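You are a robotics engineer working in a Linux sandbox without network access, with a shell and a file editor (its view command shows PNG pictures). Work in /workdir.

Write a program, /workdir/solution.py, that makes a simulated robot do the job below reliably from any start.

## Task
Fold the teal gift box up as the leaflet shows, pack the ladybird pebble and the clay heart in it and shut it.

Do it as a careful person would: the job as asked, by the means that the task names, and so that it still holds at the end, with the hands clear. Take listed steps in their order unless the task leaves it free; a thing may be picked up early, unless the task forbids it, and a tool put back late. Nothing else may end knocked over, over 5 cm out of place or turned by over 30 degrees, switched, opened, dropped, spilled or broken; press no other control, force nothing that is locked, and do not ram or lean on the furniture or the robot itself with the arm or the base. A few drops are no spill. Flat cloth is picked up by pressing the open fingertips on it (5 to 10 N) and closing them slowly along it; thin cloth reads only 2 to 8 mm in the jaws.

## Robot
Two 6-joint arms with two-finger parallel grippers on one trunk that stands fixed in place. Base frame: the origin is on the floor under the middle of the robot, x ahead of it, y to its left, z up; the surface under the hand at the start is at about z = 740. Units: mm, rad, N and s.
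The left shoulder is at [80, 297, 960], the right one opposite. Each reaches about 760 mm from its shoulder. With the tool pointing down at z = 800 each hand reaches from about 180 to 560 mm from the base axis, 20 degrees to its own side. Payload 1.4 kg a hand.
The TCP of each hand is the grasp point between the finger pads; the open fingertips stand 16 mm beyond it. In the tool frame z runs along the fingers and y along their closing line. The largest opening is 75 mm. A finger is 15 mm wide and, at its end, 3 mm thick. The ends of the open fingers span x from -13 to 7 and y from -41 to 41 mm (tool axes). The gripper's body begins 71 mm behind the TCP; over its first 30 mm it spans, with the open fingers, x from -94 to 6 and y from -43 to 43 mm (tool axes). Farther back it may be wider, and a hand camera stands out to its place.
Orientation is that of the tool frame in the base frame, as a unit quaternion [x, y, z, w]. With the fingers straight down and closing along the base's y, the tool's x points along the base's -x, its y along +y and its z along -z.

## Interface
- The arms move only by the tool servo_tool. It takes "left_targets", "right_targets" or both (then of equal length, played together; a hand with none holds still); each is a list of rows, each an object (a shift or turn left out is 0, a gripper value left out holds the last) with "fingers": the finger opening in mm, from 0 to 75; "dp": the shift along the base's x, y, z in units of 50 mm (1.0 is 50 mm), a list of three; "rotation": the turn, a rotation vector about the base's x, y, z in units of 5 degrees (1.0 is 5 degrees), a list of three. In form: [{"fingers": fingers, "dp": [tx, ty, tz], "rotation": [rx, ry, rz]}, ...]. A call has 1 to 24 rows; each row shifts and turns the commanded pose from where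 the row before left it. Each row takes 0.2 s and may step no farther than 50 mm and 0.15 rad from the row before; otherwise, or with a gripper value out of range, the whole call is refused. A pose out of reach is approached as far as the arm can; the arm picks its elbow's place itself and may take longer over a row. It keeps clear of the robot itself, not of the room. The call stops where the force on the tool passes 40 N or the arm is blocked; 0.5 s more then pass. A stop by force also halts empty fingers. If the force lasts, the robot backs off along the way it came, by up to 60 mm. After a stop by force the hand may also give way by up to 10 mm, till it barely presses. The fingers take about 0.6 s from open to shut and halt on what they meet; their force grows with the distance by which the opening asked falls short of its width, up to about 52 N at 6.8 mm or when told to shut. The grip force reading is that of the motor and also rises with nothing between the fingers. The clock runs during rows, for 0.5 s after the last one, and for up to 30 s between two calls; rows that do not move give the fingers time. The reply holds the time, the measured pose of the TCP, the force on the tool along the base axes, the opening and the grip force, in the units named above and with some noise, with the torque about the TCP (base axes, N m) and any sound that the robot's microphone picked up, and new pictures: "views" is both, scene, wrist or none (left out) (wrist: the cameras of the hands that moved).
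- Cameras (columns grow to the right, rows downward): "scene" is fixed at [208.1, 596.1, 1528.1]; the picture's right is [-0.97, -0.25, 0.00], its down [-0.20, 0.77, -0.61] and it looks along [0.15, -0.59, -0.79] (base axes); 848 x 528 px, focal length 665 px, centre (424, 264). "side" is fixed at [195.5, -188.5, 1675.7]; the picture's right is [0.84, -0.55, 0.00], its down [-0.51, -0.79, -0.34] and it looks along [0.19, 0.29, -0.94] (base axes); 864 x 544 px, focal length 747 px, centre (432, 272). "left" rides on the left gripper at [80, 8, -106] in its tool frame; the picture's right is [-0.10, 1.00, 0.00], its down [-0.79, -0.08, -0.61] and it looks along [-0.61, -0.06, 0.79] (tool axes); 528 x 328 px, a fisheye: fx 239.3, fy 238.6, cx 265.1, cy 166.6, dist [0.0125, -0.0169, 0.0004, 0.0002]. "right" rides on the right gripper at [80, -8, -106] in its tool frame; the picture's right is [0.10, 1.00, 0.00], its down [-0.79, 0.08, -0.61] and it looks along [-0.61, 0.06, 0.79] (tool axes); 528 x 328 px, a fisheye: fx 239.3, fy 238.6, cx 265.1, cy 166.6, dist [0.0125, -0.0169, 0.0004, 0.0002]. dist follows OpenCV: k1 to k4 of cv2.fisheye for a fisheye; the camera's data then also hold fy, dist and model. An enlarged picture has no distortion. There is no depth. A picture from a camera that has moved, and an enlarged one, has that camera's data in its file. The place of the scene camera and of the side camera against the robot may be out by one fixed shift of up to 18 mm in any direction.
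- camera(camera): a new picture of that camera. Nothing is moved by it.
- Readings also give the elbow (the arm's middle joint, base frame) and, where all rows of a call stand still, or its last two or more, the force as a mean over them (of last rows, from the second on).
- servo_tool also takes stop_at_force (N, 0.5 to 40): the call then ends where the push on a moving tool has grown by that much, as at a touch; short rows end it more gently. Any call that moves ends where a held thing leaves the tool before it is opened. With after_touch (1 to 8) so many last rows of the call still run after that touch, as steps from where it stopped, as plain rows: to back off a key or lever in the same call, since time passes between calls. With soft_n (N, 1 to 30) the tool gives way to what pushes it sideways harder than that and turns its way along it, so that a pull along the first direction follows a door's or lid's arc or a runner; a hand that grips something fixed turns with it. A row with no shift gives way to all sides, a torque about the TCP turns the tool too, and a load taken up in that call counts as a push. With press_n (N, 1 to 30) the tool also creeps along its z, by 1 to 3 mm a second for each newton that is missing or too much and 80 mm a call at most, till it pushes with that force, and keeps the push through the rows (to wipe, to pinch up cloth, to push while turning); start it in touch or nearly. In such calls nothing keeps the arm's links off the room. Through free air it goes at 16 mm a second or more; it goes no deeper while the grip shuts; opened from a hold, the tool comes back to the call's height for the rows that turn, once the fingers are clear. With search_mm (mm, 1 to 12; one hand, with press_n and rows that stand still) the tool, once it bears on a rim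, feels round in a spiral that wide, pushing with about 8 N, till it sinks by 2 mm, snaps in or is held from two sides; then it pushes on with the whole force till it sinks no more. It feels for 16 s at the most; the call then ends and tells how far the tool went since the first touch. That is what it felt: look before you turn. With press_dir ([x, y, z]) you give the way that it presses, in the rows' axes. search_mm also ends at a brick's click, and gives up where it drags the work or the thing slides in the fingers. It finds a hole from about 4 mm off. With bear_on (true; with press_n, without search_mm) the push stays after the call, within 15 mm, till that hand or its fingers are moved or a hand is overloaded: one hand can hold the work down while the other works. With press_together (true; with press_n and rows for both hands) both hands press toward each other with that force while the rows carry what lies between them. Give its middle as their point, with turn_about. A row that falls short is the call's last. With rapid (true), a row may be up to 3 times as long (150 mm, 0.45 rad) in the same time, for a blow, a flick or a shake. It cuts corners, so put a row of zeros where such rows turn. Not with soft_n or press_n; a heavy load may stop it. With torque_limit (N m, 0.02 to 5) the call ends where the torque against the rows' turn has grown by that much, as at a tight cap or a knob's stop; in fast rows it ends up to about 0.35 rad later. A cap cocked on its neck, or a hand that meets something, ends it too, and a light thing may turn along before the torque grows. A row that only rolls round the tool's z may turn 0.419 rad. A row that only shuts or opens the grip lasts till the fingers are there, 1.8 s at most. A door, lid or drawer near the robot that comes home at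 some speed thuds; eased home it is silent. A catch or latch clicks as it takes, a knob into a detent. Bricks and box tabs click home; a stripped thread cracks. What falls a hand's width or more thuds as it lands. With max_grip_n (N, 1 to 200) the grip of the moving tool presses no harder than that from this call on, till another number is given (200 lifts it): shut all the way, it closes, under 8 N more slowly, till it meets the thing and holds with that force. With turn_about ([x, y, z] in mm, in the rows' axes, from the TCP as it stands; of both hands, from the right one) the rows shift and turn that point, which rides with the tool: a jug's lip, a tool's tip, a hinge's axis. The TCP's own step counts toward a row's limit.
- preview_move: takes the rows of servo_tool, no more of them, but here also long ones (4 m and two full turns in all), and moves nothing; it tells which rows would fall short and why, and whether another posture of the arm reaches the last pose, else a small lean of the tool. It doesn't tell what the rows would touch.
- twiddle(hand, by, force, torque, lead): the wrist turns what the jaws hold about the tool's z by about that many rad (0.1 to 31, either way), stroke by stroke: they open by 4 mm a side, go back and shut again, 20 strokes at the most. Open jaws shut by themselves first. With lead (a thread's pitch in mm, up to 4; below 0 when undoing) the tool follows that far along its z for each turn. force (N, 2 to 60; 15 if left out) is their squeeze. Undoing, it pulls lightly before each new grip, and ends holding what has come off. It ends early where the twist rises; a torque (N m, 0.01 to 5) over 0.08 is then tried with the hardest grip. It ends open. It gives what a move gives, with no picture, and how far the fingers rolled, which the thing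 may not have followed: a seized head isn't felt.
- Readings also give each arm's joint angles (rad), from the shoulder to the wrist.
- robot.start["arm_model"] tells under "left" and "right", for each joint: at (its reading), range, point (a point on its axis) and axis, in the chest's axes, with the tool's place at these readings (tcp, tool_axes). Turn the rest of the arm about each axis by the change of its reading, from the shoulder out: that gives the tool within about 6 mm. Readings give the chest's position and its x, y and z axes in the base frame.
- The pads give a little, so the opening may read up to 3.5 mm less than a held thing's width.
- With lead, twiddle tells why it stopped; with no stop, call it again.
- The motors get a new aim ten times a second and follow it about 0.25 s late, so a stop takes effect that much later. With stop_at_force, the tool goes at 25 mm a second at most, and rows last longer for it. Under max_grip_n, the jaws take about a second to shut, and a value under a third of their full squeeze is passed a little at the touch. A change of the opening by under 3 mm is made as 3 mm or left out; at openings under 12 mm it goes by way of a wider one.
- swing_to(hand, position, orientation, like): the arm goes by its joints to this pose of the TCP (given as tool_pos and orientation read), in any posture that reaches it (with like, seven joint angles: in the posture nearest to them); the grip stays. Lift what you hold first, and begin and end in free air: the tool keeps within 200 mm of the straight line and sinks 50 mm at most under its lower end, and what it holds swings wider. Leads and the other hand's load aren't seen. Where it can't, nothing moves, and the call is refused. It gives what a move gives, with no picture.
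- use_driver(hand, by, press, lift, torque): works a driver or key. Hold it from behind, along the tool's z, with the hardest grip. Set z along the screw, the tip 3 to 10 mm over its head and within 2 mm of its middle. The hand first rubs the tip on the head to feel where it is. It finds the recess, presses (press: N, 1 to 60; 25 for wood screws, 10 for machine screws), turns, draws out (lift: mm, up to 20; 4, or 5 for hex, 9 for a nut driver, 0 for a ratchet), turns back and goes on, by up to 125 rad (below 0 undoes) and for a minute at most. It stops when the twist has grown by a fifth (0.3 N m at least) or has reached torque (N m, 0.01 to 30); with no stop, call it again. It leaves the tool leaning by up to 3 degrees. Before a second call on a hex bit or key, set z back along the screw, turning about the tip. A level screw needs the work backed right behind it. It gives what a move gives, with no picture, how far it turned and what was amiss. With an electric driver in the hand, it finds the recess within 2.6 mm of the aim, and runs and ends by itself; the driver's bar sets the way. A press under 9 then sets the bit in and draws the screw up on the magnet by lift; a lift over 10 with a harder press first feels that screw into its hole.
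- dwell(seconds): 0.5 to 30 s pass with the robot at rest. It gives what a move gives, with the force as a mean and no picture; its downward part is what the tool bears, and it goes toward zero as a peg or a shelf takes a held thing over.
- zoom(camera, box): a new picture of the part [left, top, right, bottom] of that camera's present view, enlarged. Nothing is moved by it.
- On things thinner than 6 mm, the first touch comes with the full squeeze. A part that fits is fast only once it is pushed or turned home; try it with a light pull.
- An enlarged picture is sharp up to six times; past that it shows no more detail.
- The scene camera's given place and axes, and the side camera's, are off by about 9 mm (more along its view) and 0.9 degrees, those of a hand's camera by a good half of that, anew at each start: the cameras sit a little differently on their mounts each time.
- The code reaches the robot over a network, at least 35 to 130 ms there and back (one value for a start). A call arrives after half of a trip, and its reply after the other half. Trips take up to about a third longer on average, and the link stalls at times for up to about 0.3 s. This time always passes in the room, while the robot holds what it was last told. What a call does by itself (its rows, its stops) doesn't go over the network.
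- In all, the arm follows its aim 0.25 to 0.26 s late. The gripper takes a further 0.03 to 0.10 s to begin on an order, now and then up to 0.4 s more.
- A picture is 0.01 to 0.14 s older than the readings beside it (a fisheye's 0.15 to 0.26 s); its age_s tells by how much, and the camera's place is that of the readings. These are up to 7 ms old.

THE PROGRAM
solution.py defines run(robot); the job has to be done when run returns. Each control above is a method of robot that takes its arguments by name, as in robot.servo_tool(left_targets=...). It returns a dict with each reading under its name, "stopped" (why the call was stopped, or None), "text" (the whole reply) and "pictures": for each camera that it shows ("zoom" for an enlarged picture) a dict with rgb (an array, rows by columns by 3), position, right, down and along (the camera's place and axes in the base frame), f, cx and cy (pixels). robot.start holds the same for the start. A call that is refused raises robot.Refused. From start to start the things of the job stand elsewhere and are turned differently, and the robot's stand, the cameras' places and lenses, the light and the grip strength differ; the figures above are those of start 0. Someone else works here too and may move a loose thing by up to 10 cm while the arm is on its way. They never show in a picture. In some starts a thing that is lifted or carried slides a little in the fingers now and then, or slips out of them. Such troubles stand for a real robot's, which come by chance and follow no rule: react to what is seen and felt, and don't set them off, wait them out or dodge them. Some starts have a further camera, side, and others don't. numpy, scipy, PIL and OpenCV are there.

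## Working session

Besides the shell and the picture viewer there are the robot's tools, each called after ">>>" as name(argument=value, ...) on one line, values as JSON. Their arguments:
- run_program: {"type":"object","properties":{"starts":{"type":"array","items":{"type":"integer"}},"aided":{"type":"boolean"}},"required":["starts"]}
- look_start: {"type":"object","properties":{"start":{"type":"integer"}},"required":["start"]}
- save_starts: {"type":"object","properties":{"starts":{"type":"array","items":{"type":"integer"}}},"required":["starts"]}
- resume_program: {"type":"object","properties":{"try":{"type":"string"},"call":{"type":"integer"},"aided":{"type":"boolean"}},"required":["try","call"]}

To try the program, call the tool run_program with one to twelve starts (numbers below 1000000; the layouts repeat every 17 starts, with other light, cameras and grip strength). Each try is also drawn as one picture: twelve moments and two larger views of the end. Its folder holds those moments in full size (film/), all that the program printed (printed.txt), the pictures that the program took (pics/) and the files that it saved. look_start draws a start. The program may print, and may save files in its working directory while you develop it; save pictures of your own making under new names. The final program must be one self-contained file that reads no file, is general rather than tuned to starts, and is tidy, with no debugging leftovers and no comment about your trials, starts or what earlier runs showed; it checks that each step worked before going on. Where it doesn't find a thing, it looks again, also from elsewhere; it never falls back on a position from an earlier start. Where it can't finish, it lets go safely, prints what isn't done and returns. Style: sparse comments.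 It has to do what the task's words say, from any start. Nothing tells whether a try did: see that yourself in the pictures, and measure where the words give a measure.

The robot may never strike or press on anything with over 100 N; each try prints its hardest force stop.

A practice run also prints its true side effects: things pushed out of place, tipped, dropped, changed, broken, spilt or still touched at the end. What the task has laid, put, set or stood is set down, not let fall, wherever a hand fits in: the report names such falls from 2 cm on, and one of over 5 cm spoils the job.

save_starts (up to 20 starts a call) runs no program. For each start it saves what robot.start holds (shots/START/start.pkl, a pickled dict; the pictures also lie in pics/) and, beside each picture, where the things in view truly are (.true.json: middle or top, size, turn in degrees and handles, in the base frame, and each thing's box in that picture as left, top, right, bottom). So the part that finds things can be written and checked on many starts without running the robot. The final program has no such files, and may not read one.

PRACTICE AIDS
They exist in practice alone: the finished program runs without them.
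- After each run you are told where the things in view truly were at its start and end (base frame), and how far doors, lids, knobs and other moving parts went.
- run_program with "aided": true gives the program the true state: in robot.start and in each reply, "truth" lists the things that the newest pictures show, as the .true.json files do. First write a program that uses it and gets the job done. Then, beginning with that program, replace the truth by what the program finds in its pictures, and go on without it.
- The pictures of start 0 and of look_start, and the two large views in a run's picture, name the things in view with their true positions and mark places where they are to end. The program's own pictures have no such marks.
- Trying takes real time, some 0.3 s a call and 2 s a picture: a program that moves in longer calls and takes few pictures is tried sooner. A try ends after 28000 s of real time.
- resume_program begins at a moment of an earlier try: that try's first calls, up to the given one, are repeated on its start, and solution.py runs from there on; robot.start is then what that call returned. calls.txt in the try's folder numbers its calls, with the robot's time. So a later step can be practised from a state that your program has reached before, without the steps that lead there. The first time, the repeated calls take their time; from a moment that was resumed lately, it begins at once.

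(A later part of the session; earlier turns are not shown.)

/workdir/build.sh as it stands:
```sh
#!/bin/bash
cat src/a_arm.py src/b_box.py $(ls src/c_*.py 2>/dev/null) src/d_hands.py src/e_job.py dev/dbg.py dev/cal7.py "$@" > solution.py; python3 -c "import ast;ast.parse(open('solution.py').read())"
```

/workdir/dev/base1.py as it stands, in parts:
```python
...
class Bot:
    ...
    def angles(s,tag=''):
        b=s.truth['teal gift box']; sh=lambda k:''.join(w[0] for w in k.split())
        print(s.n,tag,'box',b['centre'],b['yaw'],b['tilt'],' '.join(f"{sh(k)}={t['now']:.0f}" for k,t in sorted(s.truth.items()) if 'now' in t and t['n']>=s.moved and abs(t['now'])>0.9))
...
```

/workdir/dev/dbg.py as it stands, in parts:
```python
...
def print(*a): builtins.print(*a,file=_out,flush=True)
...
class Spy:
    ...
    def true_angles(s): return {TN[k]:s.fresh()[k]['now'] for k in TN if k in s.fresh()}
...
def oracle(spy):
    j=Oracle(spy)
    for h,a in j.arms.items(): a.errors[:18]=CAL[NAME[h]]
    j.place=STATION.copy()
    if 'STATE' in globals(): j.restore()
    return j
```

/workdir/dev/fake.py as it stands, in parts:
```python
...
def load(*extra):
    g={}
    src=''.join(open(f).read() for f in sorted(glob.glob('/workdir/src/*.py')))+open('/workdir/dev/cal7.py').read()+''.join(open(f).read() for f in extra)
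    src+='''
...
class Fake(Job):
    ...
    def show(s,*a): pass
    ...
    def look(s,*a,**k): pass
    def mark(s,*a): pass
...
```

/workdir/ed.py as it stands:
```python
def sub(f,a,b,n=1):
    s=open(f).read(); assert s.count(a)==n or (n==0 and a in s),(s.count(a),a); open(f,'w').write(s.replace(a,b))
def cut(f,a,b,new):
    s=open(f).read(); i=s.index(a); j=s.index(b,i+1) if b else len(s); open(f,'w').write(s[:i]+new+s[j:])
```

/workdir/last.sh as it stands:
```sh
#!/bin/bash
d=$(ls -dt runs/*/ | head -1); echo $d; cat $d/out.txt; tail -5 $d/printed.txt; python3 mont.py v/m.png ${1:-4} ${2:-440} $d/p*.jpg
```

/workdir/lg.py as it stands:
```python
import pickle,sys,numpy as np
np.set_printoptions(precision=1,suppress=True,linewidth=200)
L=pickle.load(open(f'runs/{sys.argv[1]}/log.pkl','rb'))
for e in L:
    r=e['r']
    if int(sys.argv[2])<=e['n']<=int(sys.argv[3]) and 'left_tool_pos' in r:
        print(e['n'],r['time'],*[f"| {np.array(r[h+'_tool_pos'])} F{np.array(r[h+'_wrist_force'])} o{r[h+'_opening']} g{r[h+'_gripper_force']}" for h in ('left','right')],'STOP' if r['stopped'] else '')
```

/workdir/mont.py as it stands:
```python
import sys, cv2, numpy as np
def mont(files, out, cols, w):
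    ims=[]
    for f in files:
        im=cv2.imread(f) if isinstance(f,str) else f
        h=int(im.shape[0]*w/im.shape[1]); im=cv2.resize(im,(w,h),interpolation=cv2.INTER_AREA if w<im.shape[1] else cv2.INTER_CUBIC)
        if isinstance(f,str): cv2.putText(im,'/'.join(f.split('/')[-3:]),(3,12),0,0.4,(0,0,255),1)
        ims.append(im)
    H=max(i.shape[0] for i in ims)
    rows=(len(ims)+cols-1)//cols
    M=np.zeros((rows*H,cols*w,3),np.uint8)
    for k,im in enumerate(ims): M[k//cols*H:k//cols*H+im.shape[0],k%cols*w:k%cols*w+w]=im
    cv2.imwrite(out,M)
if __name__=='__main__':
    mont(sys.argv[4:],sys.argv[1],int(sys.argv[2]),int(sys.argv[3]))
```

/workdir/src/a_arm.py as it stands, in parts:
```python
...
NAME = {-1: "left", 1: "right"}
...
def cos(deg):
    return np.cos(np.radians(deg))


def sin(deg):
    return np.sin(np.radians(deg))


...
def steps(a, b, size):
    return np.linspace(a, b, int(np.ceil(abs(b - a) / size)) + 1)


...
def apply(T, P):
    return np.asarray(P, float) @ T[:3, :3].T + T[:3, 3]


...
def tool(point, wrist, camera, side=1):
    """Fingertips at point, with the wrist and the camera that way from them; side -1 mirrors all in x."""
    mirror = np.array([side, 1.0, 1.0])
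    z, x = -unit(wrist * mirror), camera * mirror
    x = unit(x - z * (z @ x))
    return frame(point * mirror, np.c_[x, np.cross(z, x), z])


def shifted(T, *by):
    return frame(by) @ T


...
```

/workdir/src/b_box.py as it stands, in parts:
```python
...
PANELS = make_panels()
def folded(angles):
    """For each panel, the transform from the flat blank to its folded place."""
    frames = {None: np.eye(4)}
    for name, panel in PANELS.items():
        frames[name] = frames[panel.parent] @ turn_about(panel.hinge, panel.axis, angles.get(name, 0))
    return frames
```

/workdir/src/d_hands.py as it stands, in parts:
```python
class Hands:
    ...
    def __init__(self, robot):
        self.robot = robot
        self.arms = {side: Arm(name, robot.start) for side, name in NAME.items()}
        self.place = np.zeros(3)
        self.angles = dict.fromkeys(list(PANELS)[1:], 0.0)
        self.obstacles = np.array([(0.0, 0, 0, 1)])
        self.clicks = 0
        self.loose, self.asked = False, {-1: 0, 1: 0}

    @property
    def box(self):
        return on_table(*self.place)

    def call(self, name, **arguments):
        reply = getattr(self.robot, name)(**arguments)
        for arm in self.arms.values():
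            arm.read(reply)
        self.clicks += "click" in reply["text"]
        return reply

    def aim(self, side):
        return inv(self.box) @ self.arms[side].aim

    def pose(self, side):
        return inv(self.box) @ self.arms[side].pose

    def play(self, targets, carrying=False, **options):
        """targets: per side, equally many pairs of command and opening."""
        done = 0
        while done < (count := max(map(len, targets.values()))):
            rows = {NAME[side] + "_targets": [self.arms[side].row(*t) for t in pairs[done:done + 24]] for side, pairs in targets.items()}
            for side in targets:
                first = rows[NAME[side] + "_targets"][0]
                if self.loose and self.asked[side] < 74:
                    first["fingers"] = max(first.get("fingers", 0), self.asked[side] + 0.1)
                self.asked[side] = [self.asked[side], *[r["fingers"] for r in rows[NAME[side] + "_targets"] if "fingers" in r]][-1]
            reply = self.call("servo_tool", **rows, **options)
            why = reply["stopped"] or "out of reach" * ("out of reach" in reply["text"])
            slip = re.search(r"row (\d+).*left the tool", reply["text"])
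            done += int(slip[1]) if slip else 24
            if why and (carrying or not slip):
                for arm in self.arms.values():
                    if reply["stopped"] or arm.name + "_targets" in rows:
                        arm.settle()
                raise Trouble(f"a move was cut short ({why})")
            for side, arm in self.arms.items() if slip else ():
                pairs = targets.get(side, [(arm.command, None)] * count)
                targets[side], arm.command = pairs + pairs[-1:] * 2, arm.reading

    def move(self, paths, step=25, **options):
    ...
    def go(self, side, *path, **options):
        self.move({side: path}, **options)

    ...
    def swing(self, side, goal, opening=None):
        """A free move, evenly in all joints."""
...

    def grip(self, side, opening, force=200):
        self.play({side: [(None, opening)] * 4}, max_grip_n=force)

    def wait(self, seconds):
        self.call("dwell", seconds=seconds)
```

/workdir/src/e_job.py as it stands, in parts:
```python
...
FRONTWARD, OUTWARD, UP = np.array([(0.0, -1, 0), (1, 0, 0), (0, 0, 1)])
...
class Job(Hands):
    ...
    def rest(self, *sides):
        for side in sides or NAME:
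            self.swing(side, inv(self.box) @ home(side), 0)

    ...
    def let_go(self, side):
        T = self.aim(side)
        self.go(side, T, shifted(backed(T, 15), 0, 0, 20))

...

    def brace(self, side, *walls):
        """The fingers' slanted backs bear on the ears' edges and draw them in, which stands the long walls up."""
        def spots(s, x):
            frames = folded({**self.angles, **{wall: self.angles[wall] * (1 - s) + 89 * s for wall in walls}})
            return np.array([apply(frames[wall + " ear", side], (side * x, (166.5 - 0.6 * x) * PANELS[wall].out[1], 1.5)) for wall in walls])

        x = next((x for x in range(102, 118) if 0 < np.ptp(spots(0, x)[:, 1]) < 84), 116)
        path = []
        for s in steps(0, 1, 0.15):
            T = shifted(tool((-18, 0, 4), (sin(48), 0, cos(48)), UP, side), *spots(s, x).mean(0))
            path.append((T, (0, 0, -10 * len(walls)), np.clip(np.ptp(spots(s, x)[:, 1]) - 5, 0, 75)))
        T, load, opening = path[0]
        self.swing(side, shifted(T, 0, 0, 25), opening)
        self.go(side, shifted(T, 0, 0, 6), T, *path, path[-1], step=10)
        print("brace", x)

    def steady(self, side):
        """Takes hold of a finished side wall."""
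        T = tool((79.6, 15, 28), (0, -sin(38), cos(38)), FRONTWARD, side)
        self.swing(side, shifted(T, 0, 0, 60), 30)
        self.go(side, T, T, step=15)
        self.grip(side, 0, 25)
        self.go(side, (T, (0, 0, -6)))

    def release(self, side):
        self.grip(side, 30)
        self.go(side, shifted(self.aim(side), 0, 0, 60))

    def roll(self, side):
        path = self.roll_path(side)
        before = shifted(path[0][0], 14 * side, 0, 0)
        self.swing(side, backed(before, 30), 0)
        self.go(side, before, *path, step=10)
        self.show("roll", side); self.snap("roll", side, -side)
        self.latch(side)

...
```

>>> resume_program(try="069_start7", call=205, aided=true)

```text
start 7: the program ran to its end; ended at 471 s after 73 calls; force stops 0; side effects: none; picture: runs/078_start7/film.png
truly, at the start (base frame, mm): teal gift box middle [364.0, -8.0, 741.0], turned -98.0 degrees; ladybird pebble middle [286.0, 249.0, 751.0], turned -126.0 degrees; teal gift box inside top [368.0, -8.0, 743.0], turned -98.0 degrees; clay heart middle [290.0, -398.0, 748.0], turned -104.0 degrees; teal gift box right inner wall middle [340.0, -187.0, 741.0], turned to -0.0 degrees (shut 90.0, open 0.0); teal gift box right wall top middle [345.0, -154.0, 741.0], turned to -0.0 degrees (shut 90.0, open 0.0); teal gift box right outer wall middle [349.0, -121.0, 741.0], turned to -0.0 degrees (shut 90.0, open 0.0); teal gift box right back ear middle [428.0, -118.0, 741.0], turned to 0.0 degrees (shut 90.0, open 0.0); teal gift box right lid wing middle [507.0, -122.0, 741.0], turned to 0.0 degrees (shut 90.0, open 0.0); teal gift box right front ear middle [273.0, -98.0, 741.0], turned to -0.0 degrees (shut 90.0, open 0.0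); teal gift box left front ear middle [300.0, 103.0, 741.0], turned to -0.0 degrees (shut 90.0, open 0.0); teal gift box front wall middle [286.0, 3.0, 741.0], turned to 0.0 degrees (shut 90.0, open 0.0); teal gift box back wall middle [443.0, -18.0, 741.0], turned to -0.0 degrees (shut 90.0, open 0.0); teal gift box left outer wall middle [379.0, 105.0, 741.0], turned to -0.0 degrees (shut 90.0, open 0.0); teal gift box left wall top middle [384.0, 139.0, 741.0], turned to -0.0 degrees (shut 90.0, open 0.0); teal gift box lid middle [520.0, -28.0, 741.0], turned to -0.0 degrees (shut 90.0, open 0.0)
truly, at the end (base frame, mm): teal gift box middle [406.0, -3.0, 741.0], turned -90.0 degrees; ladybird pebble middle [286.0, 249.0, 751.0], turned -126.0 degrees; teal gift box inside top [410.0, -3.0, 743.0], turned -90.0 degrees; clay heart middle [290.0, -398.0, 748.0], turned -104.0 degrees; teal gift box right lid wing middle [456.0, -97.0, 850.0], turned to 1.3 degrees (shut 90.0, open 0.0); teal gift box left lid wing middle [457.0, 91.0, 850.0], turned to 0.0 degrees (shut 90.0, open 0.0); teal gift box right wall top middle [406.0, -83.0, 803.0], turned to 79.8 degrees (shut 90.0, open 0.0); teal gift box left wall top middle [406.0, 78.0, 803.0], turned to 88.9 degrees (shut 90.0, open 0.0); teal gift box right outer wall middle [406.0, -86.0, 772.0], turned to 89.6 degrees (shut 90.0, open 0.0); teal gift box right front ear middle [378.0, -83.0, 771.0], turned to 89.4 degrees (shut 90.0, open 0.0); teal gift box left outer wall middle [406.0, 81.0, 772.0], turned to 89.5 degrees (shut 90.0, open 0.0); teal gift box right inner wall middle [406.0, -79.0, 774.0], turned to 99.4 degrees (shut 90.0, open 0.0); teal gift box left front ear middle [378.0, 78.0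, 771.0], turned to 89.4 degrees (shut 90.0, open 0.0); teal gift box right back ear middle [434.0, -83.0, 771.0], turned to 89.4 degrees (shut 90.0, open 0.0); teal gift box left inner wall middle [406.0, 74.0, 773.0], turned to 90.4 degrees (shut 90.0, open 0.0); teal gift box left back ear middle [434.0, 77.0, 771.0], turned to 89.4 degrees (shut 90.0, open 0.0)
truly, parts that move: teal gift box right inner wall turns from 90 (shut) to 0 (open) degrees: -0 at the start, -0 to 131.2 on the way, 99.4 at the end; teal gift box right wall top turns from 90 (shut) to 0 (open) degrees: -0 at the start, -0 to 83.3 on the way, 79.8 at the end; teal gift box right outer wall turns from 90 (shut) to 0 (open) degrees: -0 at the start, -0 to 90.4 on the way, 89.6 at the end; teal gift box right back ear turns from 90 (shut) to 0 (open) degrees: 0 at the start, 0 to 95.3 on the way, 89.4 at the end; teal gift box right lid wing turns from 90 (shut) to 0 (open) degrees: 0 at the start, 0 to 1.3 on the way, 1.3 at the end; teal gift box right front ear turns from 90 (shut) to 0 (open) degrees: -0 at the start, -0 to 94.1 on the way, 89.4 at the end; teal gift box left front ear turns from 90 (shut) to 0 (open) degrees: -0 at the start, -0 to 103.9 on the way, 89.4 at the end; teal gift box front wall turns from 90 (shut) to 0 (open) degrees: 0 at the start, 0 to 90.1 on the way, 89.2 at the end
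```

```bash
cd /workdir; ./last.sh 5 380
```

```text
runs/078_start7/
brace 116
213 t=375 look [406.0, -2.0, 741.0] -89.0 0 front=86 back=88 feL=104 beL=105 iL=20 feR=94 beR=95
218 t=378 look [406.0, -1.0, 741.0] -89.0 0 front=75 back=77 feL=100 beL=100 iL=20 feR=94 iR=20
brace 102
224 t=384 look [406.0, -1.0, 741.0] -89.0 0 front=89 back=82 feL=101 beL=102 iL=20 feR=94 beR=95
MARK braced 224
  >> 227 stopped in row 18 (right hand): the held thing left the tool; the commanded pose is now the measured one
228 roll R p [72.2 33.7 24.5] err [-1.8  1.7  6.5] F [ 2.5 -3.1  5.2] o 26.4 g 2.1 q [ 41.  32. 126. -19. 119.  26.]
230 t=399 roll [406.0, -1.0, 741.0] -89.0 0 front=82 back=81 feL=100 beL=100 feR=90 beR=90 oR=90 tR=26 iR=131
231 pinch R p [81.9 35.2 22.8] err [1.9 3.2 4.8] F [-0.3  0.2  0.5] o 8.2 g 43.6 q [ 40.  32. 127. -21. 119.  25.]
232 t=402 pinch [406.0, -1.0, 741.0] -89.0 0 front=82 back=81 feL=100 beL=100 feR=90 beR=90 oR=90 tR=57 iR=122
234 latch R p [79.8 29.   9.1] err [-0.2 -3.  -3.9] F [-1.5 -1.8 19. ] o 14.6 g 0.2 q [ 41.  33. 128. -22. 118.  25.]
235 t=407 latch [406.0, -1.0, 741.0] -89.0 0 front=82 back=81 feL=100 beL=100 feR=89 beR=89 oR=90 tR=78 iR=101
  >> 236 heard: click
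236 latch R p [83.  26.5  6. ] err [ 3.  -5.5 -7. ] F [ 1.4 -1.8 25.1] o 8.6 g 53.3 q [ 40.  34. 128. -22. 118.  25.]
237 t=409 latch [406.0, -1.0, 741.0] -89.0 0 front=83 back=81 feL=100 beL=100 feR=89 beR=90 oR=90 tR=83 iR=97
243 t=416 look [406.0, -1.0, 742.0] -89.0 0 front=83 back=82 feL=100 beL=100 iL=20 tR=81 iR=98
250 t=425 look [406.0, 0.0, 741.0] -89.0 0 feL=100 beL=100 iL=20 feR=89 beR=89 oR=90 tR=81 iR=98
MARK rollR 250
258 t=434 look [408.0, 1.0, 742.0] -89.0 0 front=88 back=88 feL=100 beL=100 iL=20 feR=89 beR=89 oR=90 tR=81 iR=99
261 roll L p [-73.5  37.2  22.4] err [0.5 5.2 4.4] F [-5.2 -6.6  9.7] o 28.0 g 1.4 q [ 39.  34. 128. -24. 119.  31.]
263 t=447 roll [409.0, 0.0, 741.0] -90.0 0 back=88 feL=90 beL=90 oL=90 tL=32 iL=129 feR=90 beR=90 oR=90 tR=81 iR=99
264 pinch L p [-79.9  39.   22.5] err [0.1 7.  4.5] F [2.4 0.2 3.2] o 8.2 g 49.8 q [ 39.  34. 129. -26. 119.  29.]
265 t=450 pinch [409.0, 0.0, 741.0] -90.0 0 back=88 feL=90 beL=90 oL=90 tL=57 iL=123 feR=90 beR=90 oR=90 tR=81 iR=99
  >> 267 heard: click
267 latch L p [-83.4  34.7  12.4] err [-3.4  2.7 -0.6] F [ 0.1 -3.9 26.1] o 8.6 g 53.2 q [ 39.  35. 129. -27. 119.  30.]
268 t=455 latch [408.0, -1.0, 741.0] -90.0 0 back=89 feL=89 beL=89 oL=90 tL=90 iL=91 feR=90 beR=90 oR=90 tR=81 iR=99
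278 t=471 look [406.0, -3.0, 741.0] -90.0 0 feL=89 beL=89 oL=90 tL=89 iL=90 feR=89 beR=89 oR=90 tR=80 iR=99
MARK rollL 278
```

```bash
cd /workdir
python3 - <<'E'
from ed import *
f='src/d_hands.py'
cut(f,'''            for side in targets:
                first =''','''            reply = self.call("servo_tool", **rows''','')
sub(f,'''        self.loose, self.asked = False, {-1: 0, 1: 0}
''','''        self.bearing = None
''')
sub(f,'''            for side, arm in self.arms.items() if slip else ():
                pairs = targets.get(side, [(arm.command, None)] * count)
                targets[side], arm.command = pairs + pairs[-1:] * 2, arm.reading
''','''            for side, arm in self.arms.items():
                if slip and side != self.bearing:
                    pairs = targets.get(side, [(arm.command, None)] * count)
                    targets[side], arm.command = pairs + pairs[-1:] * 3, arm.reading
''')
sub(f,'''    def grip(self''','''    def bear(self, side, force):
        """Has the robot itself keep up this hand's push, whatever stops the other hand."""
        self.call("servo_tool", **{NAME[side] + "_targets": [{}] * 3}, press_n=force, press_dir=[0, 0, -1], bear_on=True)
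        self.bearing = side

    def resync(self, side):
        """Bearing shifts the robot's commanded pose; this sets it back to the known one."""
        arm, self.bearing = self.arms[side], None
        turn = Rotation.from_matrix(arm.command[:3, :3]).as_quat()
        with suppress(self.robot.Refused):
            self.call("swing_to", hand=arm.name, position=arm.command[:3, 3].tolist(), orientation=turn.tolist(), like=np.insert(arm.q, 2, 0).tolist())

    def grip(self''')
f='src/e_job.py'
sub(f,'+ 89 * s for wall','+ 93 * s for wall')
E
cat > dev/x2.py <<'E'
def main(spy):
    j=oracle(spy)
    j.brace(-1,'front','back'); j.wait(5); j.look(); j.let_go(-1); j.look()
    j.brace(-1,'front','back'); j.show('pre',-1); j.bear(-1,18); j.show('bear',-1); j.look()
    j.roll(1); j.rest(1); j.look(); j.show('bear',-1); j.play({-1:[(None,None)]*3}); j.show('zero rows',-1); j.let_go(-1); j.show('free',-1); j.rest(); j.show('rest',-1); j.resync(-1); j.show('sync',-1); j.look(); j.mark('rollR')
    if j.clicks:
        j.steady(1); j.look(); j.roll(-1); j.rest(-1); j.release(1); j.rest(); j.show('rest',-1); j.look(); j.mark('rollL')
E
./build.sh runs/069_start7/mark_ears4.txt dev/x2.py
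```

```text
(no output)
```

>>> resume_program(try="069_start7", call=205, aided=true)

```text
start 7: the program ran to its end; ended at 408 s after 31 calls; force stops 1, the hardest at 40 N; side effects: gift box right side is still touched; gift box right inner is still touched; gift box left front ear is still touched; gift box right roll is still touched; picture: runs/079_start7/film.png
truly, at the start (base frame, mm): teal gift box middle [364.0, -8.0, 741.0], turned -98.0 degrees; ladybird pebble middle [286.0, 249.0, 751.0], turned -126.0 degrees; teal gift box inside top [368.0, -8.0, 743.0], turned -98.0 degrees; clay heart middle [290.0, -398.0, 748.0], turned -104.0 degrees; teal gift box right inner wall middle [340.0, -187.0, 741.0], turned to -0.0 degrees (shut 90.0, open 0.0); teal gift box right wall top middle [345.0, -154.0, 741.0], turned to -0.0 degrees (shut 90.0, open 0.0); teal gift box right outer wall middle [349.0, -121.0, 741.0], turned to -0.0 degrees (shut 90.0, open 0.0); teal gift box right back ear middle [428.0, -118.0, 741.0], turned to 0.0 degrees (shut 90.0, open 0.0); teal gift box right lid wing middle [507.0, -122.0, 741.0], turned to 0.0 degrees (shut 90.0, open 0.0); teal gift box right front ear middle [273.0, -98.0, 741.0], turned to -0.0 degrees (shut 90.0, open 0.0); teal gift box left front ear middle [300.0, 103.0, 741.0], turned to -0.0 degrees (shut 90.0, open 0.0); teal gift box front wall middle [286.0, 3.0, 741.0], turned to 0.0 degrees (shut 90.0, open 0.0); teal gift box back wall middle [443.0, -18.0, 741.0], turned to -0.0 degrees (shut 90.0, open 0.0); teal gift box left outer wall middle [379.0, 105.0, 741.0], turned to -0.0 degrees (shut 90.0, open 0.0); teal gift box left wall top middle [384.0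, 139.0, 741.0], turned to -0.0 degrees (shut 90.0, open 0.0); teal gift box lid middle [520.0, -28.0, 741.0], turned to -0.0 degrees (shut 90.0, open 0.0)
truly, at the end (base frame, mm): teal gift box middle [409.0, 0.0, 742.0], turned -89.0 degrees; ladybird pebble middle [286.0, 249.0, 751.0], turned -126.0 degrees; teal gift box inside top [413.0, 0.0, 744.0], turned -89.0 degrees; clay heart middle [290.0, -398.0, 748.0], turned -104.0 degrees; teal gift box right back ear middle [442.0, -80.0, 774.0], turned to 89.5 degrees (shut 90.0, open 0.0); teal gift box right outer wall middle [409.0, -84.0, 773.0], turned to 90.0 degrees (shut 90.0, open 0.0); teal gift box right inner wall middle [409.0, -77.0, 776.0], turned to 110.7 degrees (shut 90.0, open 0.0); teal gift box right wall top middle [409.0, -80.0, 804.0], turned to 69.3 degrees (shut 90.0, open 0.0); teal gift box left front ear middle [380.0, 76.0, 770.0], turned to 100.1 degrees (shut 90.0, open 0.0); teal gift box right front ear middle [382.0, -81.0, 770.0], turned to 89.5 degrees (shut 90.0, open 0.0); teal gift box left back ear middle [440.0, 76.0, 774.0], turned to 100.1 degrees (shut 90.0, open 0.0); teal gift box left lid wing middle [472.0, 95.0, 850.0], turned to 0.0 degrees (shut 90.0, open 0.0); teal gift box back wall middle [462.0, 1.0, 773.0], turned to 81.3 degrees (shut 90.0, open 0.0); teal gift box left outer wall middle [407.0, 114.0, 743.0], turned to 0.6 degrees (shut 90.0, open 0.0); teal gift box right lid wing middle [474.0, -93.0, 850.0], turned to 1.3 degrees (shut 90.0, open 0.0); teal gift box front wall middle [360.0, -1.0, 772.0], turned to 91.4 degrees (shut 90.0, open 0.0)
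truly, parts that move: teal gift box right inner wall turns from 90 (shut) to 0 (open) degrees: -0 at the start, -0 to 134.4 on the way, 110.7 at the end; teal gift box right wall top turns from 90 (shut) to 0 (open) degrees: -0 at the start, -0 to 69.4 on the way, 69.3 at the end; teal gift box right outer wall turns from 90 (shut) to 0 (open) degrees: -0 at the start, -0 to 90.5 on the way, 90 at the end; teal gift box right back ear turns from 90 (shut) to 0 (open) degrees: 0 at the start, 0 to 95.3 on the way, 89.5 at the end; teal gift box right lid wing turns from 90 (shut) to 0 (open) degrees: 0 at the start, 0 to 1.3 on the way, 1.3 at the end; teal gift box right front ear turns from 90 (shut) to 0 (open) degrees: -0 at the start, -0 to 94.1 on the way, 89.5 at the end; teal gift box left front ear turns from 90 (shut) to 0 (open) degrees: -0 at the start, -0 to 104.7 on the way, 100.1 at the end; teal gift box front wall turns from 90 (shut) to 0 (open) degrees: 0 at the start, 0 to 93 on the way, 91.4 at the end
```

```bash
cd /workdir; ./last.sh 5 380
```

```text
runs/079_start7/
brace 116
213 t=375 look [406.0, -2.0, 741.0] -89.0 0 front=91 back=92 feL=105 beL=106 iL=20 feR=94 beR=95
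218 t=378 look [406.0, -1.0, 741.0] -89.0 0 front=75 back=77 feL=100 beL=100 iL=20 feR=94 iR=20
brace 102
220 pre L p [-61.1  -0.5  56.3] err [-3.  -0.5 -4.3] F [ 0.8 -2.4 23.7] o 43.5 g 0.0 q [ 12.  39. 119.  10.  44. 112.]
221 bear L p [-61.4  -1.   56.2] err [-3.3 -1.  -4.4] F [ 1.6 -0.  21.3] o 43.5 g 0.1 q [ 12.  39. 119.  10.  44. 112.]
225 t=385 look [406.0, -1.0, 741.0] -89.0 0 front=93 back=82 feL=100 beL=102 iL=20 feR=94 beR=95
228 roll R p [71.5 37.  26.9] err [-2.5  5.   8.9] F [ 2.9 -4.7  5.2] o 26.6 g 3.0 q [ 41.  32. 126. -20. 120.  26.]
230 t=399 roll [406.0, -1.0, 741.0] -89.0 0 front=92 back=82 feL=100 beL=102 feR=93 beR=90 oR=90 tR=20 iR=134
231 pinch R p [80.9 37.5 25.2] err [0.9 5.5 7.2] F [ 0.6 -1.4  0.7] o 8.2 g 47.4 q [ 40.  31. 127. -21. 120.  24.]
232 t=402 pinch [406.0, -1.0, 741.0] -89.0 0 front=92 back=83 feL=100 beL=102 feR=90 beR=90 oR=90 tR=56 iR=123
234 latch R p [81.3 31.4 10.7] err [ 1.3 -0.6 -2.3] F [ 0.8 -2.1 20.6] o 9.1 g 4.4 q [ 40.  33. 127. -21. 119.  25.]
235 t=405 latch [406.0, -1.0, 741.0] -89.0 0 front=91 back=83 feL=100 beL=102 feR=90 beR=90 oR=90 tR=64 iR=115
  >> 236 stops so far: 1, the hardest at 40 N
  >> 236 stopped in row 7 (right hand): the force on the tool passed its limit at 40 N (the readings are from after the stop); the commanded pose is now the measured one
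TROUBLE a move was cut short (stopped in row 7 (right hand): the force on the tool passed its limit at 40 N (the readings are from after the stop); the commanded pose is now the measured one)
```

```bash
cd /workdir; python3 lg.py 079_start7 219 237; python3 lg.py 078_start7 226 237; ls runs/079_start7/*.jpg; python3 mont.py v/m.png 3 600 runs/079_start7/p2{25,29,30,32,35}*.jpg runs/079_start7/pics/*22[23]*left*
```

```text
219 379.4 | [402.8  71.3 837.8] F[ 3.3  0.8 -3. ] o75.0 g0.1 | [ 380.9 -245.8  898.7] F[ 0.7 -0.6 -1.9] o0.0 g36.7 
220 383.2 | [405.5  73.5 806.7] F[-2.4 -0.8 23.7] o43.5 g0.0 | [ 380.9 -245.8  898.7] F[ 1.5  0.6 -1.1] o0.0 g36.3 
221 384.3 | [405.   73.8 806.6] F[ 0.  -1.6 21.3] o43.5 g0.1 | [ 380.9 -245.8  898.7] F[ 1.5  1.1 -1.5] o0.0 g36.9 
222 385.4 | [405.   73.8 806.6] F[ 0.2 -1.  20.7] o43.5 g0.1 | [ 380.9 -245.8  898.7] F[ 1.9  1.  -1.9] o0.0 g36.1 
226 389.1 | [405.   73.8 806.6] F[ 0.4 -0.9 20.6] o43.5 g0.1 | [ 391.4 -238.8  779.5] F[-0.6  1.   1.7] o0.0 g36.1 
227 394.5 | [405.   73.8 806.6] F[-0.3 -2.5 20.2] o43.5 g0.1 | [ 416.1 -114.9  856.1] F[-1.8 -2.2  2.9] o36.8 g0.1 
228 398.6 | [403.2  73.9 806.1] F[ 0.8 -0.9 21.3] o43.8 g0.0 | [429.2 -63.9 787. ] F[-4.7 -3.   5.2] o26.6 g3.0 
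231 401.7 | [403.   73.9 806.1] F[ 1.  -0.5 21.5] o43.8 g0.0 | [430.  -73.3 785.2] F[-1.4 -0.6  0.7] o8.2 g47.4 
233 403.5 | [403.1  74.  806. ] F[-0.1 -0.5 21.5] o43.8 g0.0 | [425.5 -72.3 773. ] F[ 1.  -1.1 17.5] o9.4 g5.6 
234 405.4 | [403.2  74.  806. ] F[ 0.1 -0.6 20.5] o43.8 g0.0 | [424.4 -73.7 770.8] F[-2.1 -0.8 20.6] o9.1 g4.4 
236 408.1 | [404.5  69.1 817.6] F[1.2 0.5 0.5] o44.2 g0.2 | [429.5 -72.6 776.7] F[ 1.  -0.4  4.1] o9.3 g6.9 STOP
226 393.2 | [405.   73.1 807.6] F[-1.7  0.2 21.7] o51.0 g0.0 | [ 416.5 -115.3  856.5] F[-4.3 -3.5  3. ] o36.8 g0.1 
227 397.7 | [406.2  68.8 817.5] F[0.1 0.4 0.2] o51.7 g0.1 | [426.3 -65.2 785.5] F[-0.1 -0.5  0.5] o26.6 g3.1 STOP
228 398.8 | [405.8  72.5 809.4] F[ 2.2  0.  13.4] o51.4 g0.0 | [426.1 -64.5 784.6] F[-3.1 -2.5  5.2] o26.4 g2.1 
231 402.0 | [406.   72.9 809.4] F[ 0.3 -0.4 15.4] o51.0 g0.1 | [427.8 -74.3 782.8] F[0.2 0.3 0.5] o8.2 g43.6 
233 404.4 | [406.1  72.9 809.3] F[ 1.3 -1.2 13.5] o51.0 g0.0 | [423.8 -73.8 772.7] F[-1.1  1.1 17.1] o9.1 g2.4 
234 407.1 | [406.3  72.9 809.3] F[ 0.5 -0.7 14.9] o51.2 g0.1 | [422.  -72.4 769.2] F[-1.8  1.5 19. ] o14.6 g0.2 
236 409.0 | [406.3  72.9 809.1] F[ 1.5 -0.4 14. ] o50.2 g0.1 | [419.8 -75.5 766.1] F[-1.8 -1.4 25.1] o8.6 g53.3 
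runs/079_start7/p213_look.jpg
runs/079_start7/p218_look.jpg
runs/079_start7/p225_look.jpg
runs/079_start7/p229_roll.jpg
runs/079_start7/p230_roll.jpg
runs/079_start7/p232_pinch.jpg
runs/079_start7/p235_latch.jpg[ WARN:0@0.015] global loadsave.cpp:275 findDecoder imread_('runs/079_start7/pics/*22[23]*left*'): can't open/read file: check file path/integrity
Traceback (most recent call last):
  File "/workdir/mont.py", line 15, in <module>
    mont(sys.argv[4:],sys.argv[1],int(sys.argv[2]),int(sys.argv[3]))
    ~~~~^^^^^^^^^^^^^^^^^^^^^^^^^^^^^^^^^^^^^^^^^^^^^^^^^^^^^^^^^^^^
  File "/workdir/mont.py", line 6, in mont
    h=int(im.shape[0]*w/im.shape[1]); im=cv2.resize(im,(w,h),interpolation=cv2.INTER_AREA if w<im.shape[1] else cv2.INTER_CUBIC)
          ^^^^^^^^
AttributeError: 'NoneType' object has no attribute 'shape'
```

```bash
cd /workdir; ls runs/079_start7/pics | head -40
```

```text
245_zoom.json
245_zoom.png
250_left.json
250_left.png
251_right.json
251_right.png
252_scene.json
252_scene.png
253_zoom.json
253_zoom.png
256_left.json
256_left.png
257_right.json
257_right.png
258_zoom.json
258_zoom.png
263_left.json
263_left.png
264_right.json
264_right.png
265_zoom.json
265_zoom.png
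270_right.json
270_right.png
271_left.json
271_left.png
273_left.json
273_left.png
276_left.json
276_left.png
```

```bash
cd /workdir; d=runs/079_start7; python3 mont.py v/m.png 3 600 $d/pics/250_left.png $d/pics/263_left.png $d/pics/264_right.png $d/pics/265_zoom.png $d/pics/273_left.png $d/pics/276_left.png
```

```text
(no output)
```

View /workdir/v/m.png

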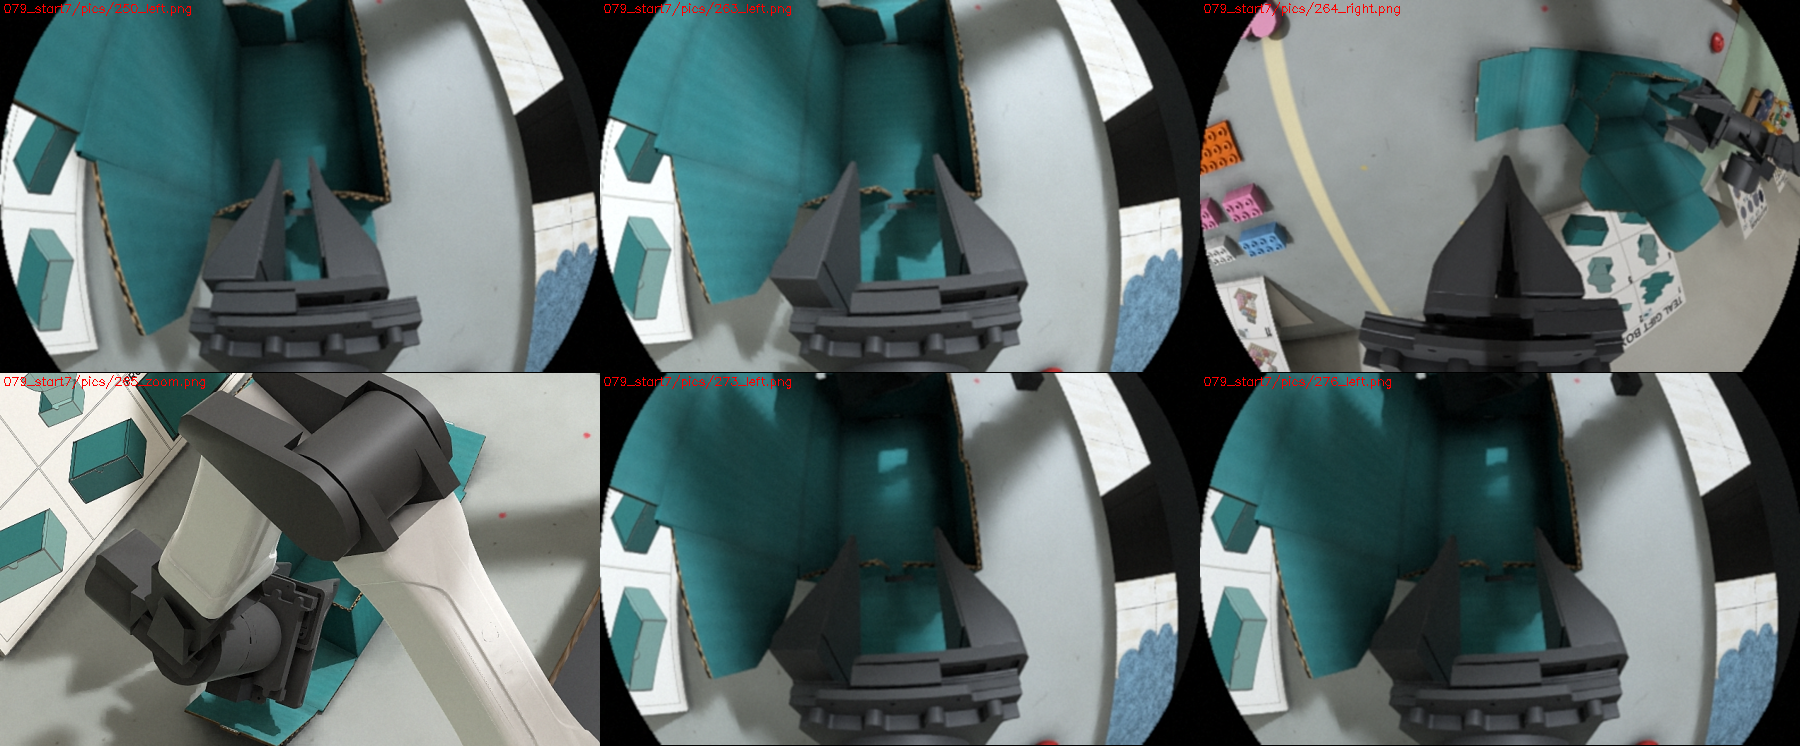

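```bash
cd /workdir; python3 - <<'E'
import pickle,numpy as np
from scipy.spatial.transform import Rotation as R
np.set_printoptions(precision=2,suppress=True,linewidth=200)
for run in ('078','079'):
  L=pickle.load(open(f'runs/{run}_start7/log.pkl','rb'))
  for e in L:
    r=e['r']
    if 206<=e['n']<=228 and 'left_tool_pos' in r: print(e['n'],r['left_tool_pos'],r['left_wrist_force'],r['left_moment'],r['left_opening'],R.from_quat(r['left_orientation']).as_matrix()[:,1],np.degrees(r['left_joint angles']).round(1))
E
cat dev/cal7.py | cut -c1-600
```

```text
206 [408.2, 68.6, 839.1] [-1.2, 1.0, 2.4] [0.09, -0.05, 0.0] 75.0 [-1.   -0.03  0.03] [ 12.7  34.5   0.  117.8  13.5  43.2 111.2]
207 [404.9, 70.0, 799.6] [-1.6, -0.7, 22.9] [0.3, -0.09, 0.11] 21.9 [-1.   -0.03  0.03] [ 12.9  40.4   0.  118.9   7.2  44.8 111.3]
208 [404.8, 69.5, 799.3] [-1.2, -0.3, 23.7] [0.27, -0.06, 0.1] 22.1 [-1.   -0.03  0.03] [ 13.   40.4   0.  118.8   7.1  44.8 111.4]
209 [404.8, 69.5, 799.3] [-1.9, -0.1, 23.1] [0.25, -0.06, 0.08] 22.1 [-1.   -0.03  0.03] [ 13.1  40.4   0.  118.8   7.1  44.8 111.4]
214 [403.5, 78.6, 830.8] [-0.1, 0.1, -3.4] [0.03, -0.01, 0.06] 23.4 [-1.   -0.02  0.05] [ 11.1  35.7   0.  118.5  14.1  42.2 108.9]
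215 [403.3, 78.7, 830.7] [-0.6, -0.9, -2.7] [0.04, -0.01, 0.05] 23.4 [-1.   -0.03  0.05] [ 11.1  35.7   0.  118.5  14.2  42.2 108.9]
219 [404.5, 71.5, 838.4] [3.2, 1.1, -2.6] [-0.03, -0.02, -0.04] 75.0 [-1.   -0.03  0.03] [ 12.2  34.3   0.  119.1  12.7  42.4 111.1]
220 [405.6, 73.2, 808.3] [-2.7, -0.4, 23.4] [0.09, 0.08, 0.2] 51.0 [-1.   -0.04  0.05] [ 12.4  39.    0.  118.6   9.7  44.3 111.6]
221 [405.6, 73.2, 808.3] [-1.9, 0.2, 23.4] [0.1, 0.09, 0.14] 51.0 [-1.   -0.04  0.05] [ 12.4  39.    0.  118.6   9.7  44.3 111.6]
225 [405.7, 73.2, 808.3] [-2.3, 1.2, 23.1] [0.07, 0.13, 0.11] 51.0 [-1.   -0.04  0.05] [ 12.4  39.    0.  118.6   9.6  44.3 111.4]
226 [405.0, 73.1, 807.6] [-1.7, 0.2, 21.7] [0.02, 0.04, 0.07] 51.0 [-1.   -0.04  0.05] [ 12.4  39.    0.  118.8   9.3  44.3 111.4]
227 [406.2, 68.8, 817.5] [0.1, 0.4, 0.2] [-0.13, -0.05, -0.01] 51.7 [-1.   -0.03  0.04] [ 12.3  38.8   0.  118.7   8.4  41.4 111.4]
228 [405.8, 72.5, 809.4] [2.2, 0.0, 13.4] [-0.12, -0.03, 0.01] 51.4 [-1.   -0.03  0.04] [ 12.4  38.9   0.  118.5   9.5  44.2 110.8]
206 [408.2, 68.6, 839.1] [-1.2, 1.0, 2.4] [0.09, -0.05, 0.0] 75.0 [-1.   -0.03  0.03] [ 12.7  34.5   0.  117.8  13.5  43.2 111.2]
207 [404.5, 69.4, 797.0] [-1.8, -0.6, 22.9] [0.3, -0.08, 0.05] 15.2 [-1.   -0.03  0.03] [ 13.   40.8   0.  119.1   6.2  44.8 111.5]
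208 [404.6, 69.2, 797.0] [-1.7, -0.9, 22.4] [0.24, -0.06, 0.11] 15.2 [-1.   -0.03  0.03] [ 13.1  40.8   0.  119.1   6.1  44.8 111.5]
209 [404.6, 69.2, 797.0] [-1.7, -0.4, 22.8] [0.22, -0.04, 0.04] 15.4 [-1.   -0.03  0.03] [ 13.1  40.8   0.  119.1   6.1  44.8 111.5]
214 [403.1, 78.7, 828.3] [-0.1, 0.2, -3.4] [0.02, -0.02, 0.06] 16.6 [-1.   -0.03  0.05] [ 11.1  36.2   0.  118.4  14.2  42.2 109. ]
215 [402.9, 78.7, 828.1] [-0.5, -0.9, -2.7] [0.03, -0.01, 0.05] 16.6 [-1.   -0.03  0.05] [ 11.1  36.2   0.  118.4  14.2  42.2 109. ]
219 [402.8, 71.3, 837.8] [3.3, 0.8, -3.0] [-0.01, -0.04, -0.02] 75.0 [-1.   -0.03  0.05] [ 12.3  34.3   0.  119.   13.5  42.5 111.3]
220 [405.5, 73.5, 806.7] [-2.4, -0.8, 23.7] [0.18, 0.17, 0.15] 43.5 [-1.   -0.05  0.06] [ 12.3  39.2   0.  118.7   9.5  44.3 112.1]
221 [405.0, 73.8, 806.6] [0.0, -1.6, 21.3] [0.07, 0.22, 0.07] 43.5 [-1.   -0.05  0.06] [ 12.3  39.2   0.  118.8   9.6  44.3 112. ]
222 [405.0, 73.8, 806.6] [0.2, -1.0, 20.7] [0.04, 0.24, 0.06] 43.5 [-1.   -0.05  0.06] [ 12.3  39.2   0.  118.8   9.6  44.3 112. ]
226 [405.0, 73.8, 806.6] [0.4, -0.9, 20.6] [-0.1, 0.24, -0.02] 43.5 [-1.   -0.05  0.06] [ 12.3  39.2   0.  118.8   9.6  44.3 112. ]
227 [405.0, 73.8, 806.6] [-0.3, -2.5, 20.2] [-0.12, 0.13, -0.01] 43.5 [-1.   -0.05  0.06] [ 12.3  39.2   0.  118.8   9.6  44.3 112. ]
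228 [403.2, 73.9, 806.1] [0.8, -0.9, 21.3] [-0.03, 0.33, -0.02] 43.8 [-1.   -0.06  0.08] [ 12.4  39.1   0.  118.8  10.4  44.4 112.4]
CAL={}
CAL['left']=[0.00284, -0.00807, 0.00749, -0.01205, 0.00946, -0.02073, 1.26334, -0.42013, -0.70863, 0.0012, -0.01096, -0.0041, 5.71801, 2.3509, -8.97581, -0.00796, -0.00489, 0.00067]
CAL['right']=[-0.00957, -0.00578, 0.00159, 0.03721, -0.03949, 0.06898, 7.72301, -1.81826, -2.53575, -0.00254, -0.01013, -0.01378, -3.54215, -0.30174, 3.40921, 0.00594, -0.00669, 0.00388]
ARM_MODEL={'left': {'at': [0.72239, 0.20717, 0.0, 1.44234, 1.48842, 1.56259, 0.71977], 'range': [[-2.58309, 3.01942], [-1.53589, 2.05949], [0.0, 0.0], [0.03491, 3.05433], [-1.53589, 1.53589], [0.03491, 3.10669], [-2.05949, 2.05949]], 'point': [[60.0, 300.0, -40.9], [75.0, 286.8, 0.0], [75.0, 286.8, 0.0], [115.7, 250.9, 258.4], [302.5, 86.2, 298.9], [332.3, 60.0, 225.1], [302.6, 85.8, 189.6]], 'axis': [[0.0, 0.0, -1.0], [0.6612, 0.7502, 0.0], [0.0, 0.0, 0.0], [0.6612, 0.7502, 0.0], [0.6612, 0.7502, 0.0], [0.7502, -0.6612, 0.0037], [0.0026, 0.0086, 1.0]], 'slides': [False, False, False, False, F
```

```bash
cd /workdir
python3 - <<'E'
from ed import *
f='src/e_job.py'
cut(f,'    def brace(','    def steady(','''    def brace(self, side, *walls):
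        """The fingers' slanted backs bear on the ears' edges and draw them in, which stands the long walls up."""
        path = []
        for s in steps(0, 1, 0.15):
            frames = folded({**self.angles, **{wall: self.angles[wall] * (1 - s) + 91 * s for wall in walls}})
            spots = np.array([apply(frames[wall + " ear", side], (side * 116, 97 * PANELS[wall].out[1], 1.5)) for wall in walls])
            T = shifted(tool((-18, 0, 4), (sin(48), 0, cos(48)), UP, side), *spots.mean(0))
            path.append((T, (0, 0, -10 * len(walls)), np.clip(np.ptp(spots[:, 1]) - 5, 0, 75)))
        T, load, opening = path[0]
        self.swing(side, shifted(T, 0, 0, 25), opening)
        self.go(side, shifted(T, 0, 0, 6), T, *path, path[-1], step=10)

''')
E
cat > dev/x3.py <<'E'
def tab(j,tag,s=1):
    j.robot.camera(camera='left'); j.robot.camera(camera='scene'); A=j.robot.true_angles(); o,t,i=[A.get((k,s),np.nan) for k in ('outer','top','inner')]
    T=j.pose(s); r=j.robot.last
    print(j.robot.n,tag,f"o={o} t={t} i={i} tab x={83+61.2*cos(o)+6.8*cos(o+t)+62.5*cos(o+t+i):.1f} z={1.5+61.2*sin(o)+6.8*sin(o+t)+62.5*sin(o+t+i):.1f} f={A.get('front')} b={A.get('back')}",T[:3,3],'palm',apply(T,(0,0,-85)),'F',j.box[:3,:3].T@r[NAME[s]+'_wrist_force'],r[NAME[s]+'_opening'],r[NAME[s]+'_gripper_force'])
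def astride(x,z,opening,force=0,tilt=0,out=0,side=1,y=32):
    T = tool((x, y, z), (-tilt, -sin(46), cos(46)), FRONTWARD, side); F=-force*UP-out*side*OUTWARD
    return T, np.r_[-force * UP, np.cross(-85 * T[:3, 2], F)], opening
E
cat > dev/x2.py <<'E'
def main(spy):
    j=oracle(spy)
    j.brace(-1,'front','back'); j.bear(-1,18); j.look()
    j.latch=lambda s:None
    j.roll(1); tab(j,'rolled'); j.mark('rolled')
    for o in (20,13): j.go(1,*[astride(82,18,o,0,.07)]*3); tab(j,f'jaws {o}')
    j.go(1,*[astride(82,16,13,0,.07,3)]*3); tab(j,'out')
    for F in (6,10,14,16,18,20,22,24,26):
        j.go(1,*[astride(82,13,13,F,.07,3)]*3); tab(j,F)
        if j.clicks: break
    j.go(1,astride(82,14,13),*[astride(82,14,26)]*3,astride(82,80,26)); tab(j,'up')
    j.rest(1); j.show('bear',-1); j.play({-1:[(None,None)]*3}); j.show('zero rows',-1); j.let_go(-1); j.show('free',-1); j.rest(); j.show('rest',-1); j.resync(-1); j.show('sync',-1); j.go(-1,shifted(j.aim(-1),0,0,20)); j.show('sync',-1); j.look()
E
./build.sh runs/069_start7/mark_ears4.txt dev/x3.py dev/x2.py
```

```text
(no output)
```

>>> resume_program(try="069_start7", call=205, aided=true)

```text
start 7: the program ran to its end; ended at 421 s after 62 calls; force stops 0; side effects: none; picture: runs/080_start7/film.png
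truly, at the start (base frame, mm): teal gift box middle [364.0, -8.0, 741.0], turned -98.0 degrees; ladybird pebble middle [286.0, 249.0, 751.0], turned -126.0 degrees; teal gift box inside top [368.0, -8.0, 743.0], turned -98.0 degrees; clay heart middle [290.0, -398.0, 748.0], turned -104.0 degrees; teal gift box right inner wall middle [340.0, -187.0, 741.0], turned to -0.0 degrees (shut 90.0, open 0.0); teal gift box right wall top middle [345.0, -154.0, 741.0], turned to -0.0 degrees (shut 90.0, open 0.0); teal gift box right outer wall middle [349.0, -121.0, 741.0], turned to -0.0 degrees (shut 90.0, open 0.0); teal gift box right back ear middle [428.0, -118.0, 741.0], turned to 0.0 degrees (shut 90.0, open 0.0); teal gift box right lid wing middle [507.0, -122.0, 741.0], turned to 0.0 degrees (shut 90.0, open 0.0); teal gift box right front ear middle [273.0, -98.0, 741.0], turned to -0.0 degrees (shut 90.0, open 0.0); teal gift box left front ear middle [300.0, 103.0, 741.0], turned to -0.0 degrees (shut 90.0, open 0.0); teal gift box front wall middle [286.0, 3.0, 741.0], turned to 0.0 degrees (shut 90.0, open 0.0); teal gift box back wall middle [443.0, -18.0, 741.0], turned to -0.0 degrees (shut 90.0, open 0.0); teal gift box left outer wall middle [379.0, 105.0, 741.0], turned to -0.0 degrees (shut 90.0, open 0.0); teal gift box left wall top middle [384.0, 139.0, 741.0], turned to -0.0 degrees (shut 90.0, open 0.0); teal gift box lid middle [520.0, -28.0, 741.0], turned to -0.0 degrees (shut 90.0, open 0.0)
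truly, at the end (base frame, mm): teal gift box middle [405.0, 0.0, 741.0], turned -88.0 degrees; ladybird pebble middle [286.0, 249.0, 751.0], turned -126.0 degrees; teal gift box inside top [409.0, 0.0, 743.0], turned -88.0 degrees; clay heart middle [290.0, -398.0, 748.0], turned -104.0 degrees; teal gift box right lid wing middle [459.0, -92.0, 850.0], turned to 0.1 degrees (shut 90.0, open 0.0); teal gift box left lid wing middle [452.0, 96.0, 850.0], turned to 0.0 degrees (shut 90.0, open 0.0); teal gift box left inner wall middle [398.0, 179.0, 752.0], turned to 19.6 degrees (shut 90.0, open 0.0); teal gift box right wall top middle [409.0, -80.0, 803.0], turned to 80.5 degrees (shut 90.0, open 0.0); teal gift box left wall top middle [399.0, 147.0, 742.0], turned to 0.7 degrees (shut 90.0, open 0.0); teal gift box right outer wall middle [409.0, -84.0, 772.0], turned to 89.6 degrees (shut 90.0, open 0.0); teal gift box right front ear middle [380.0, -81.0, 771.0], turned to 89.4 degrees (shut 90.0, open 0.0); teal gift box right inner wall middle [408.0, -77.0, 774.0], turned to 98.7 degrees (shut 90.0, open 0.0); teal gift box right back ear middle [436.0, -79.0, 771.0], turned to 89.4 degrees (shut 90.0, open 0.0); teal gift box left outer wall middle [401.0, 114.0, 742.0], turned to 0.1 degrees (shut 90.0, open 0.0); teal gift box left front ear middle [373.0, 75.0, 771.0], turned to 100.3 degrees (shut 90.0, open 0.0); teal gift box left back ear middle [430.0, 77.0, 771.0], turned to 99.9 degrees (shut 90.0, open 0.0)
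truly, parts that move: teal gift box right inner wall turns from 90 (shut) to 0 (open) degrees: -0 at the start, -0 to 136.5 on the way, 98.7 at the end; teal gift box right wall top turns from 90 (shut) to 0 (open) degrees: -0 at the start, -0 to 80.5 on the way, 80.5 at the end; teal gift box right outer wall turns from 90 (shut) to 0 (open) degrees: -0 at the start, -0 to 90.5 on the way, 89.6 at the end; teal gift box right back ear turns from 90 (shut) to 0 (open) degrees: 0 at the start, 0 to 95.3 on the way, 89.4 at the end; teal gift box right lid wing turns from 90 (shut) to 0 (open) degrees: 0 at the start, 0 to 1.3 on the way, 0.1 at the end; teal gift box right front ear turns from 90 (shut) to 0 (open) degrees: -0 at the start, -0 to 94.1 on the way, 89.4 at the end; teal gift box left front ear turns from 90 (shut) to 0 (open) degrees: -0 at the start, -0 to 108.2 on the way, 100.3 at the end; teal gift box front wall turns from 90 (shut) to 0 (open) degrees: 0 at the start, 0 to 88.3 on the way, 88.2 at the end
```

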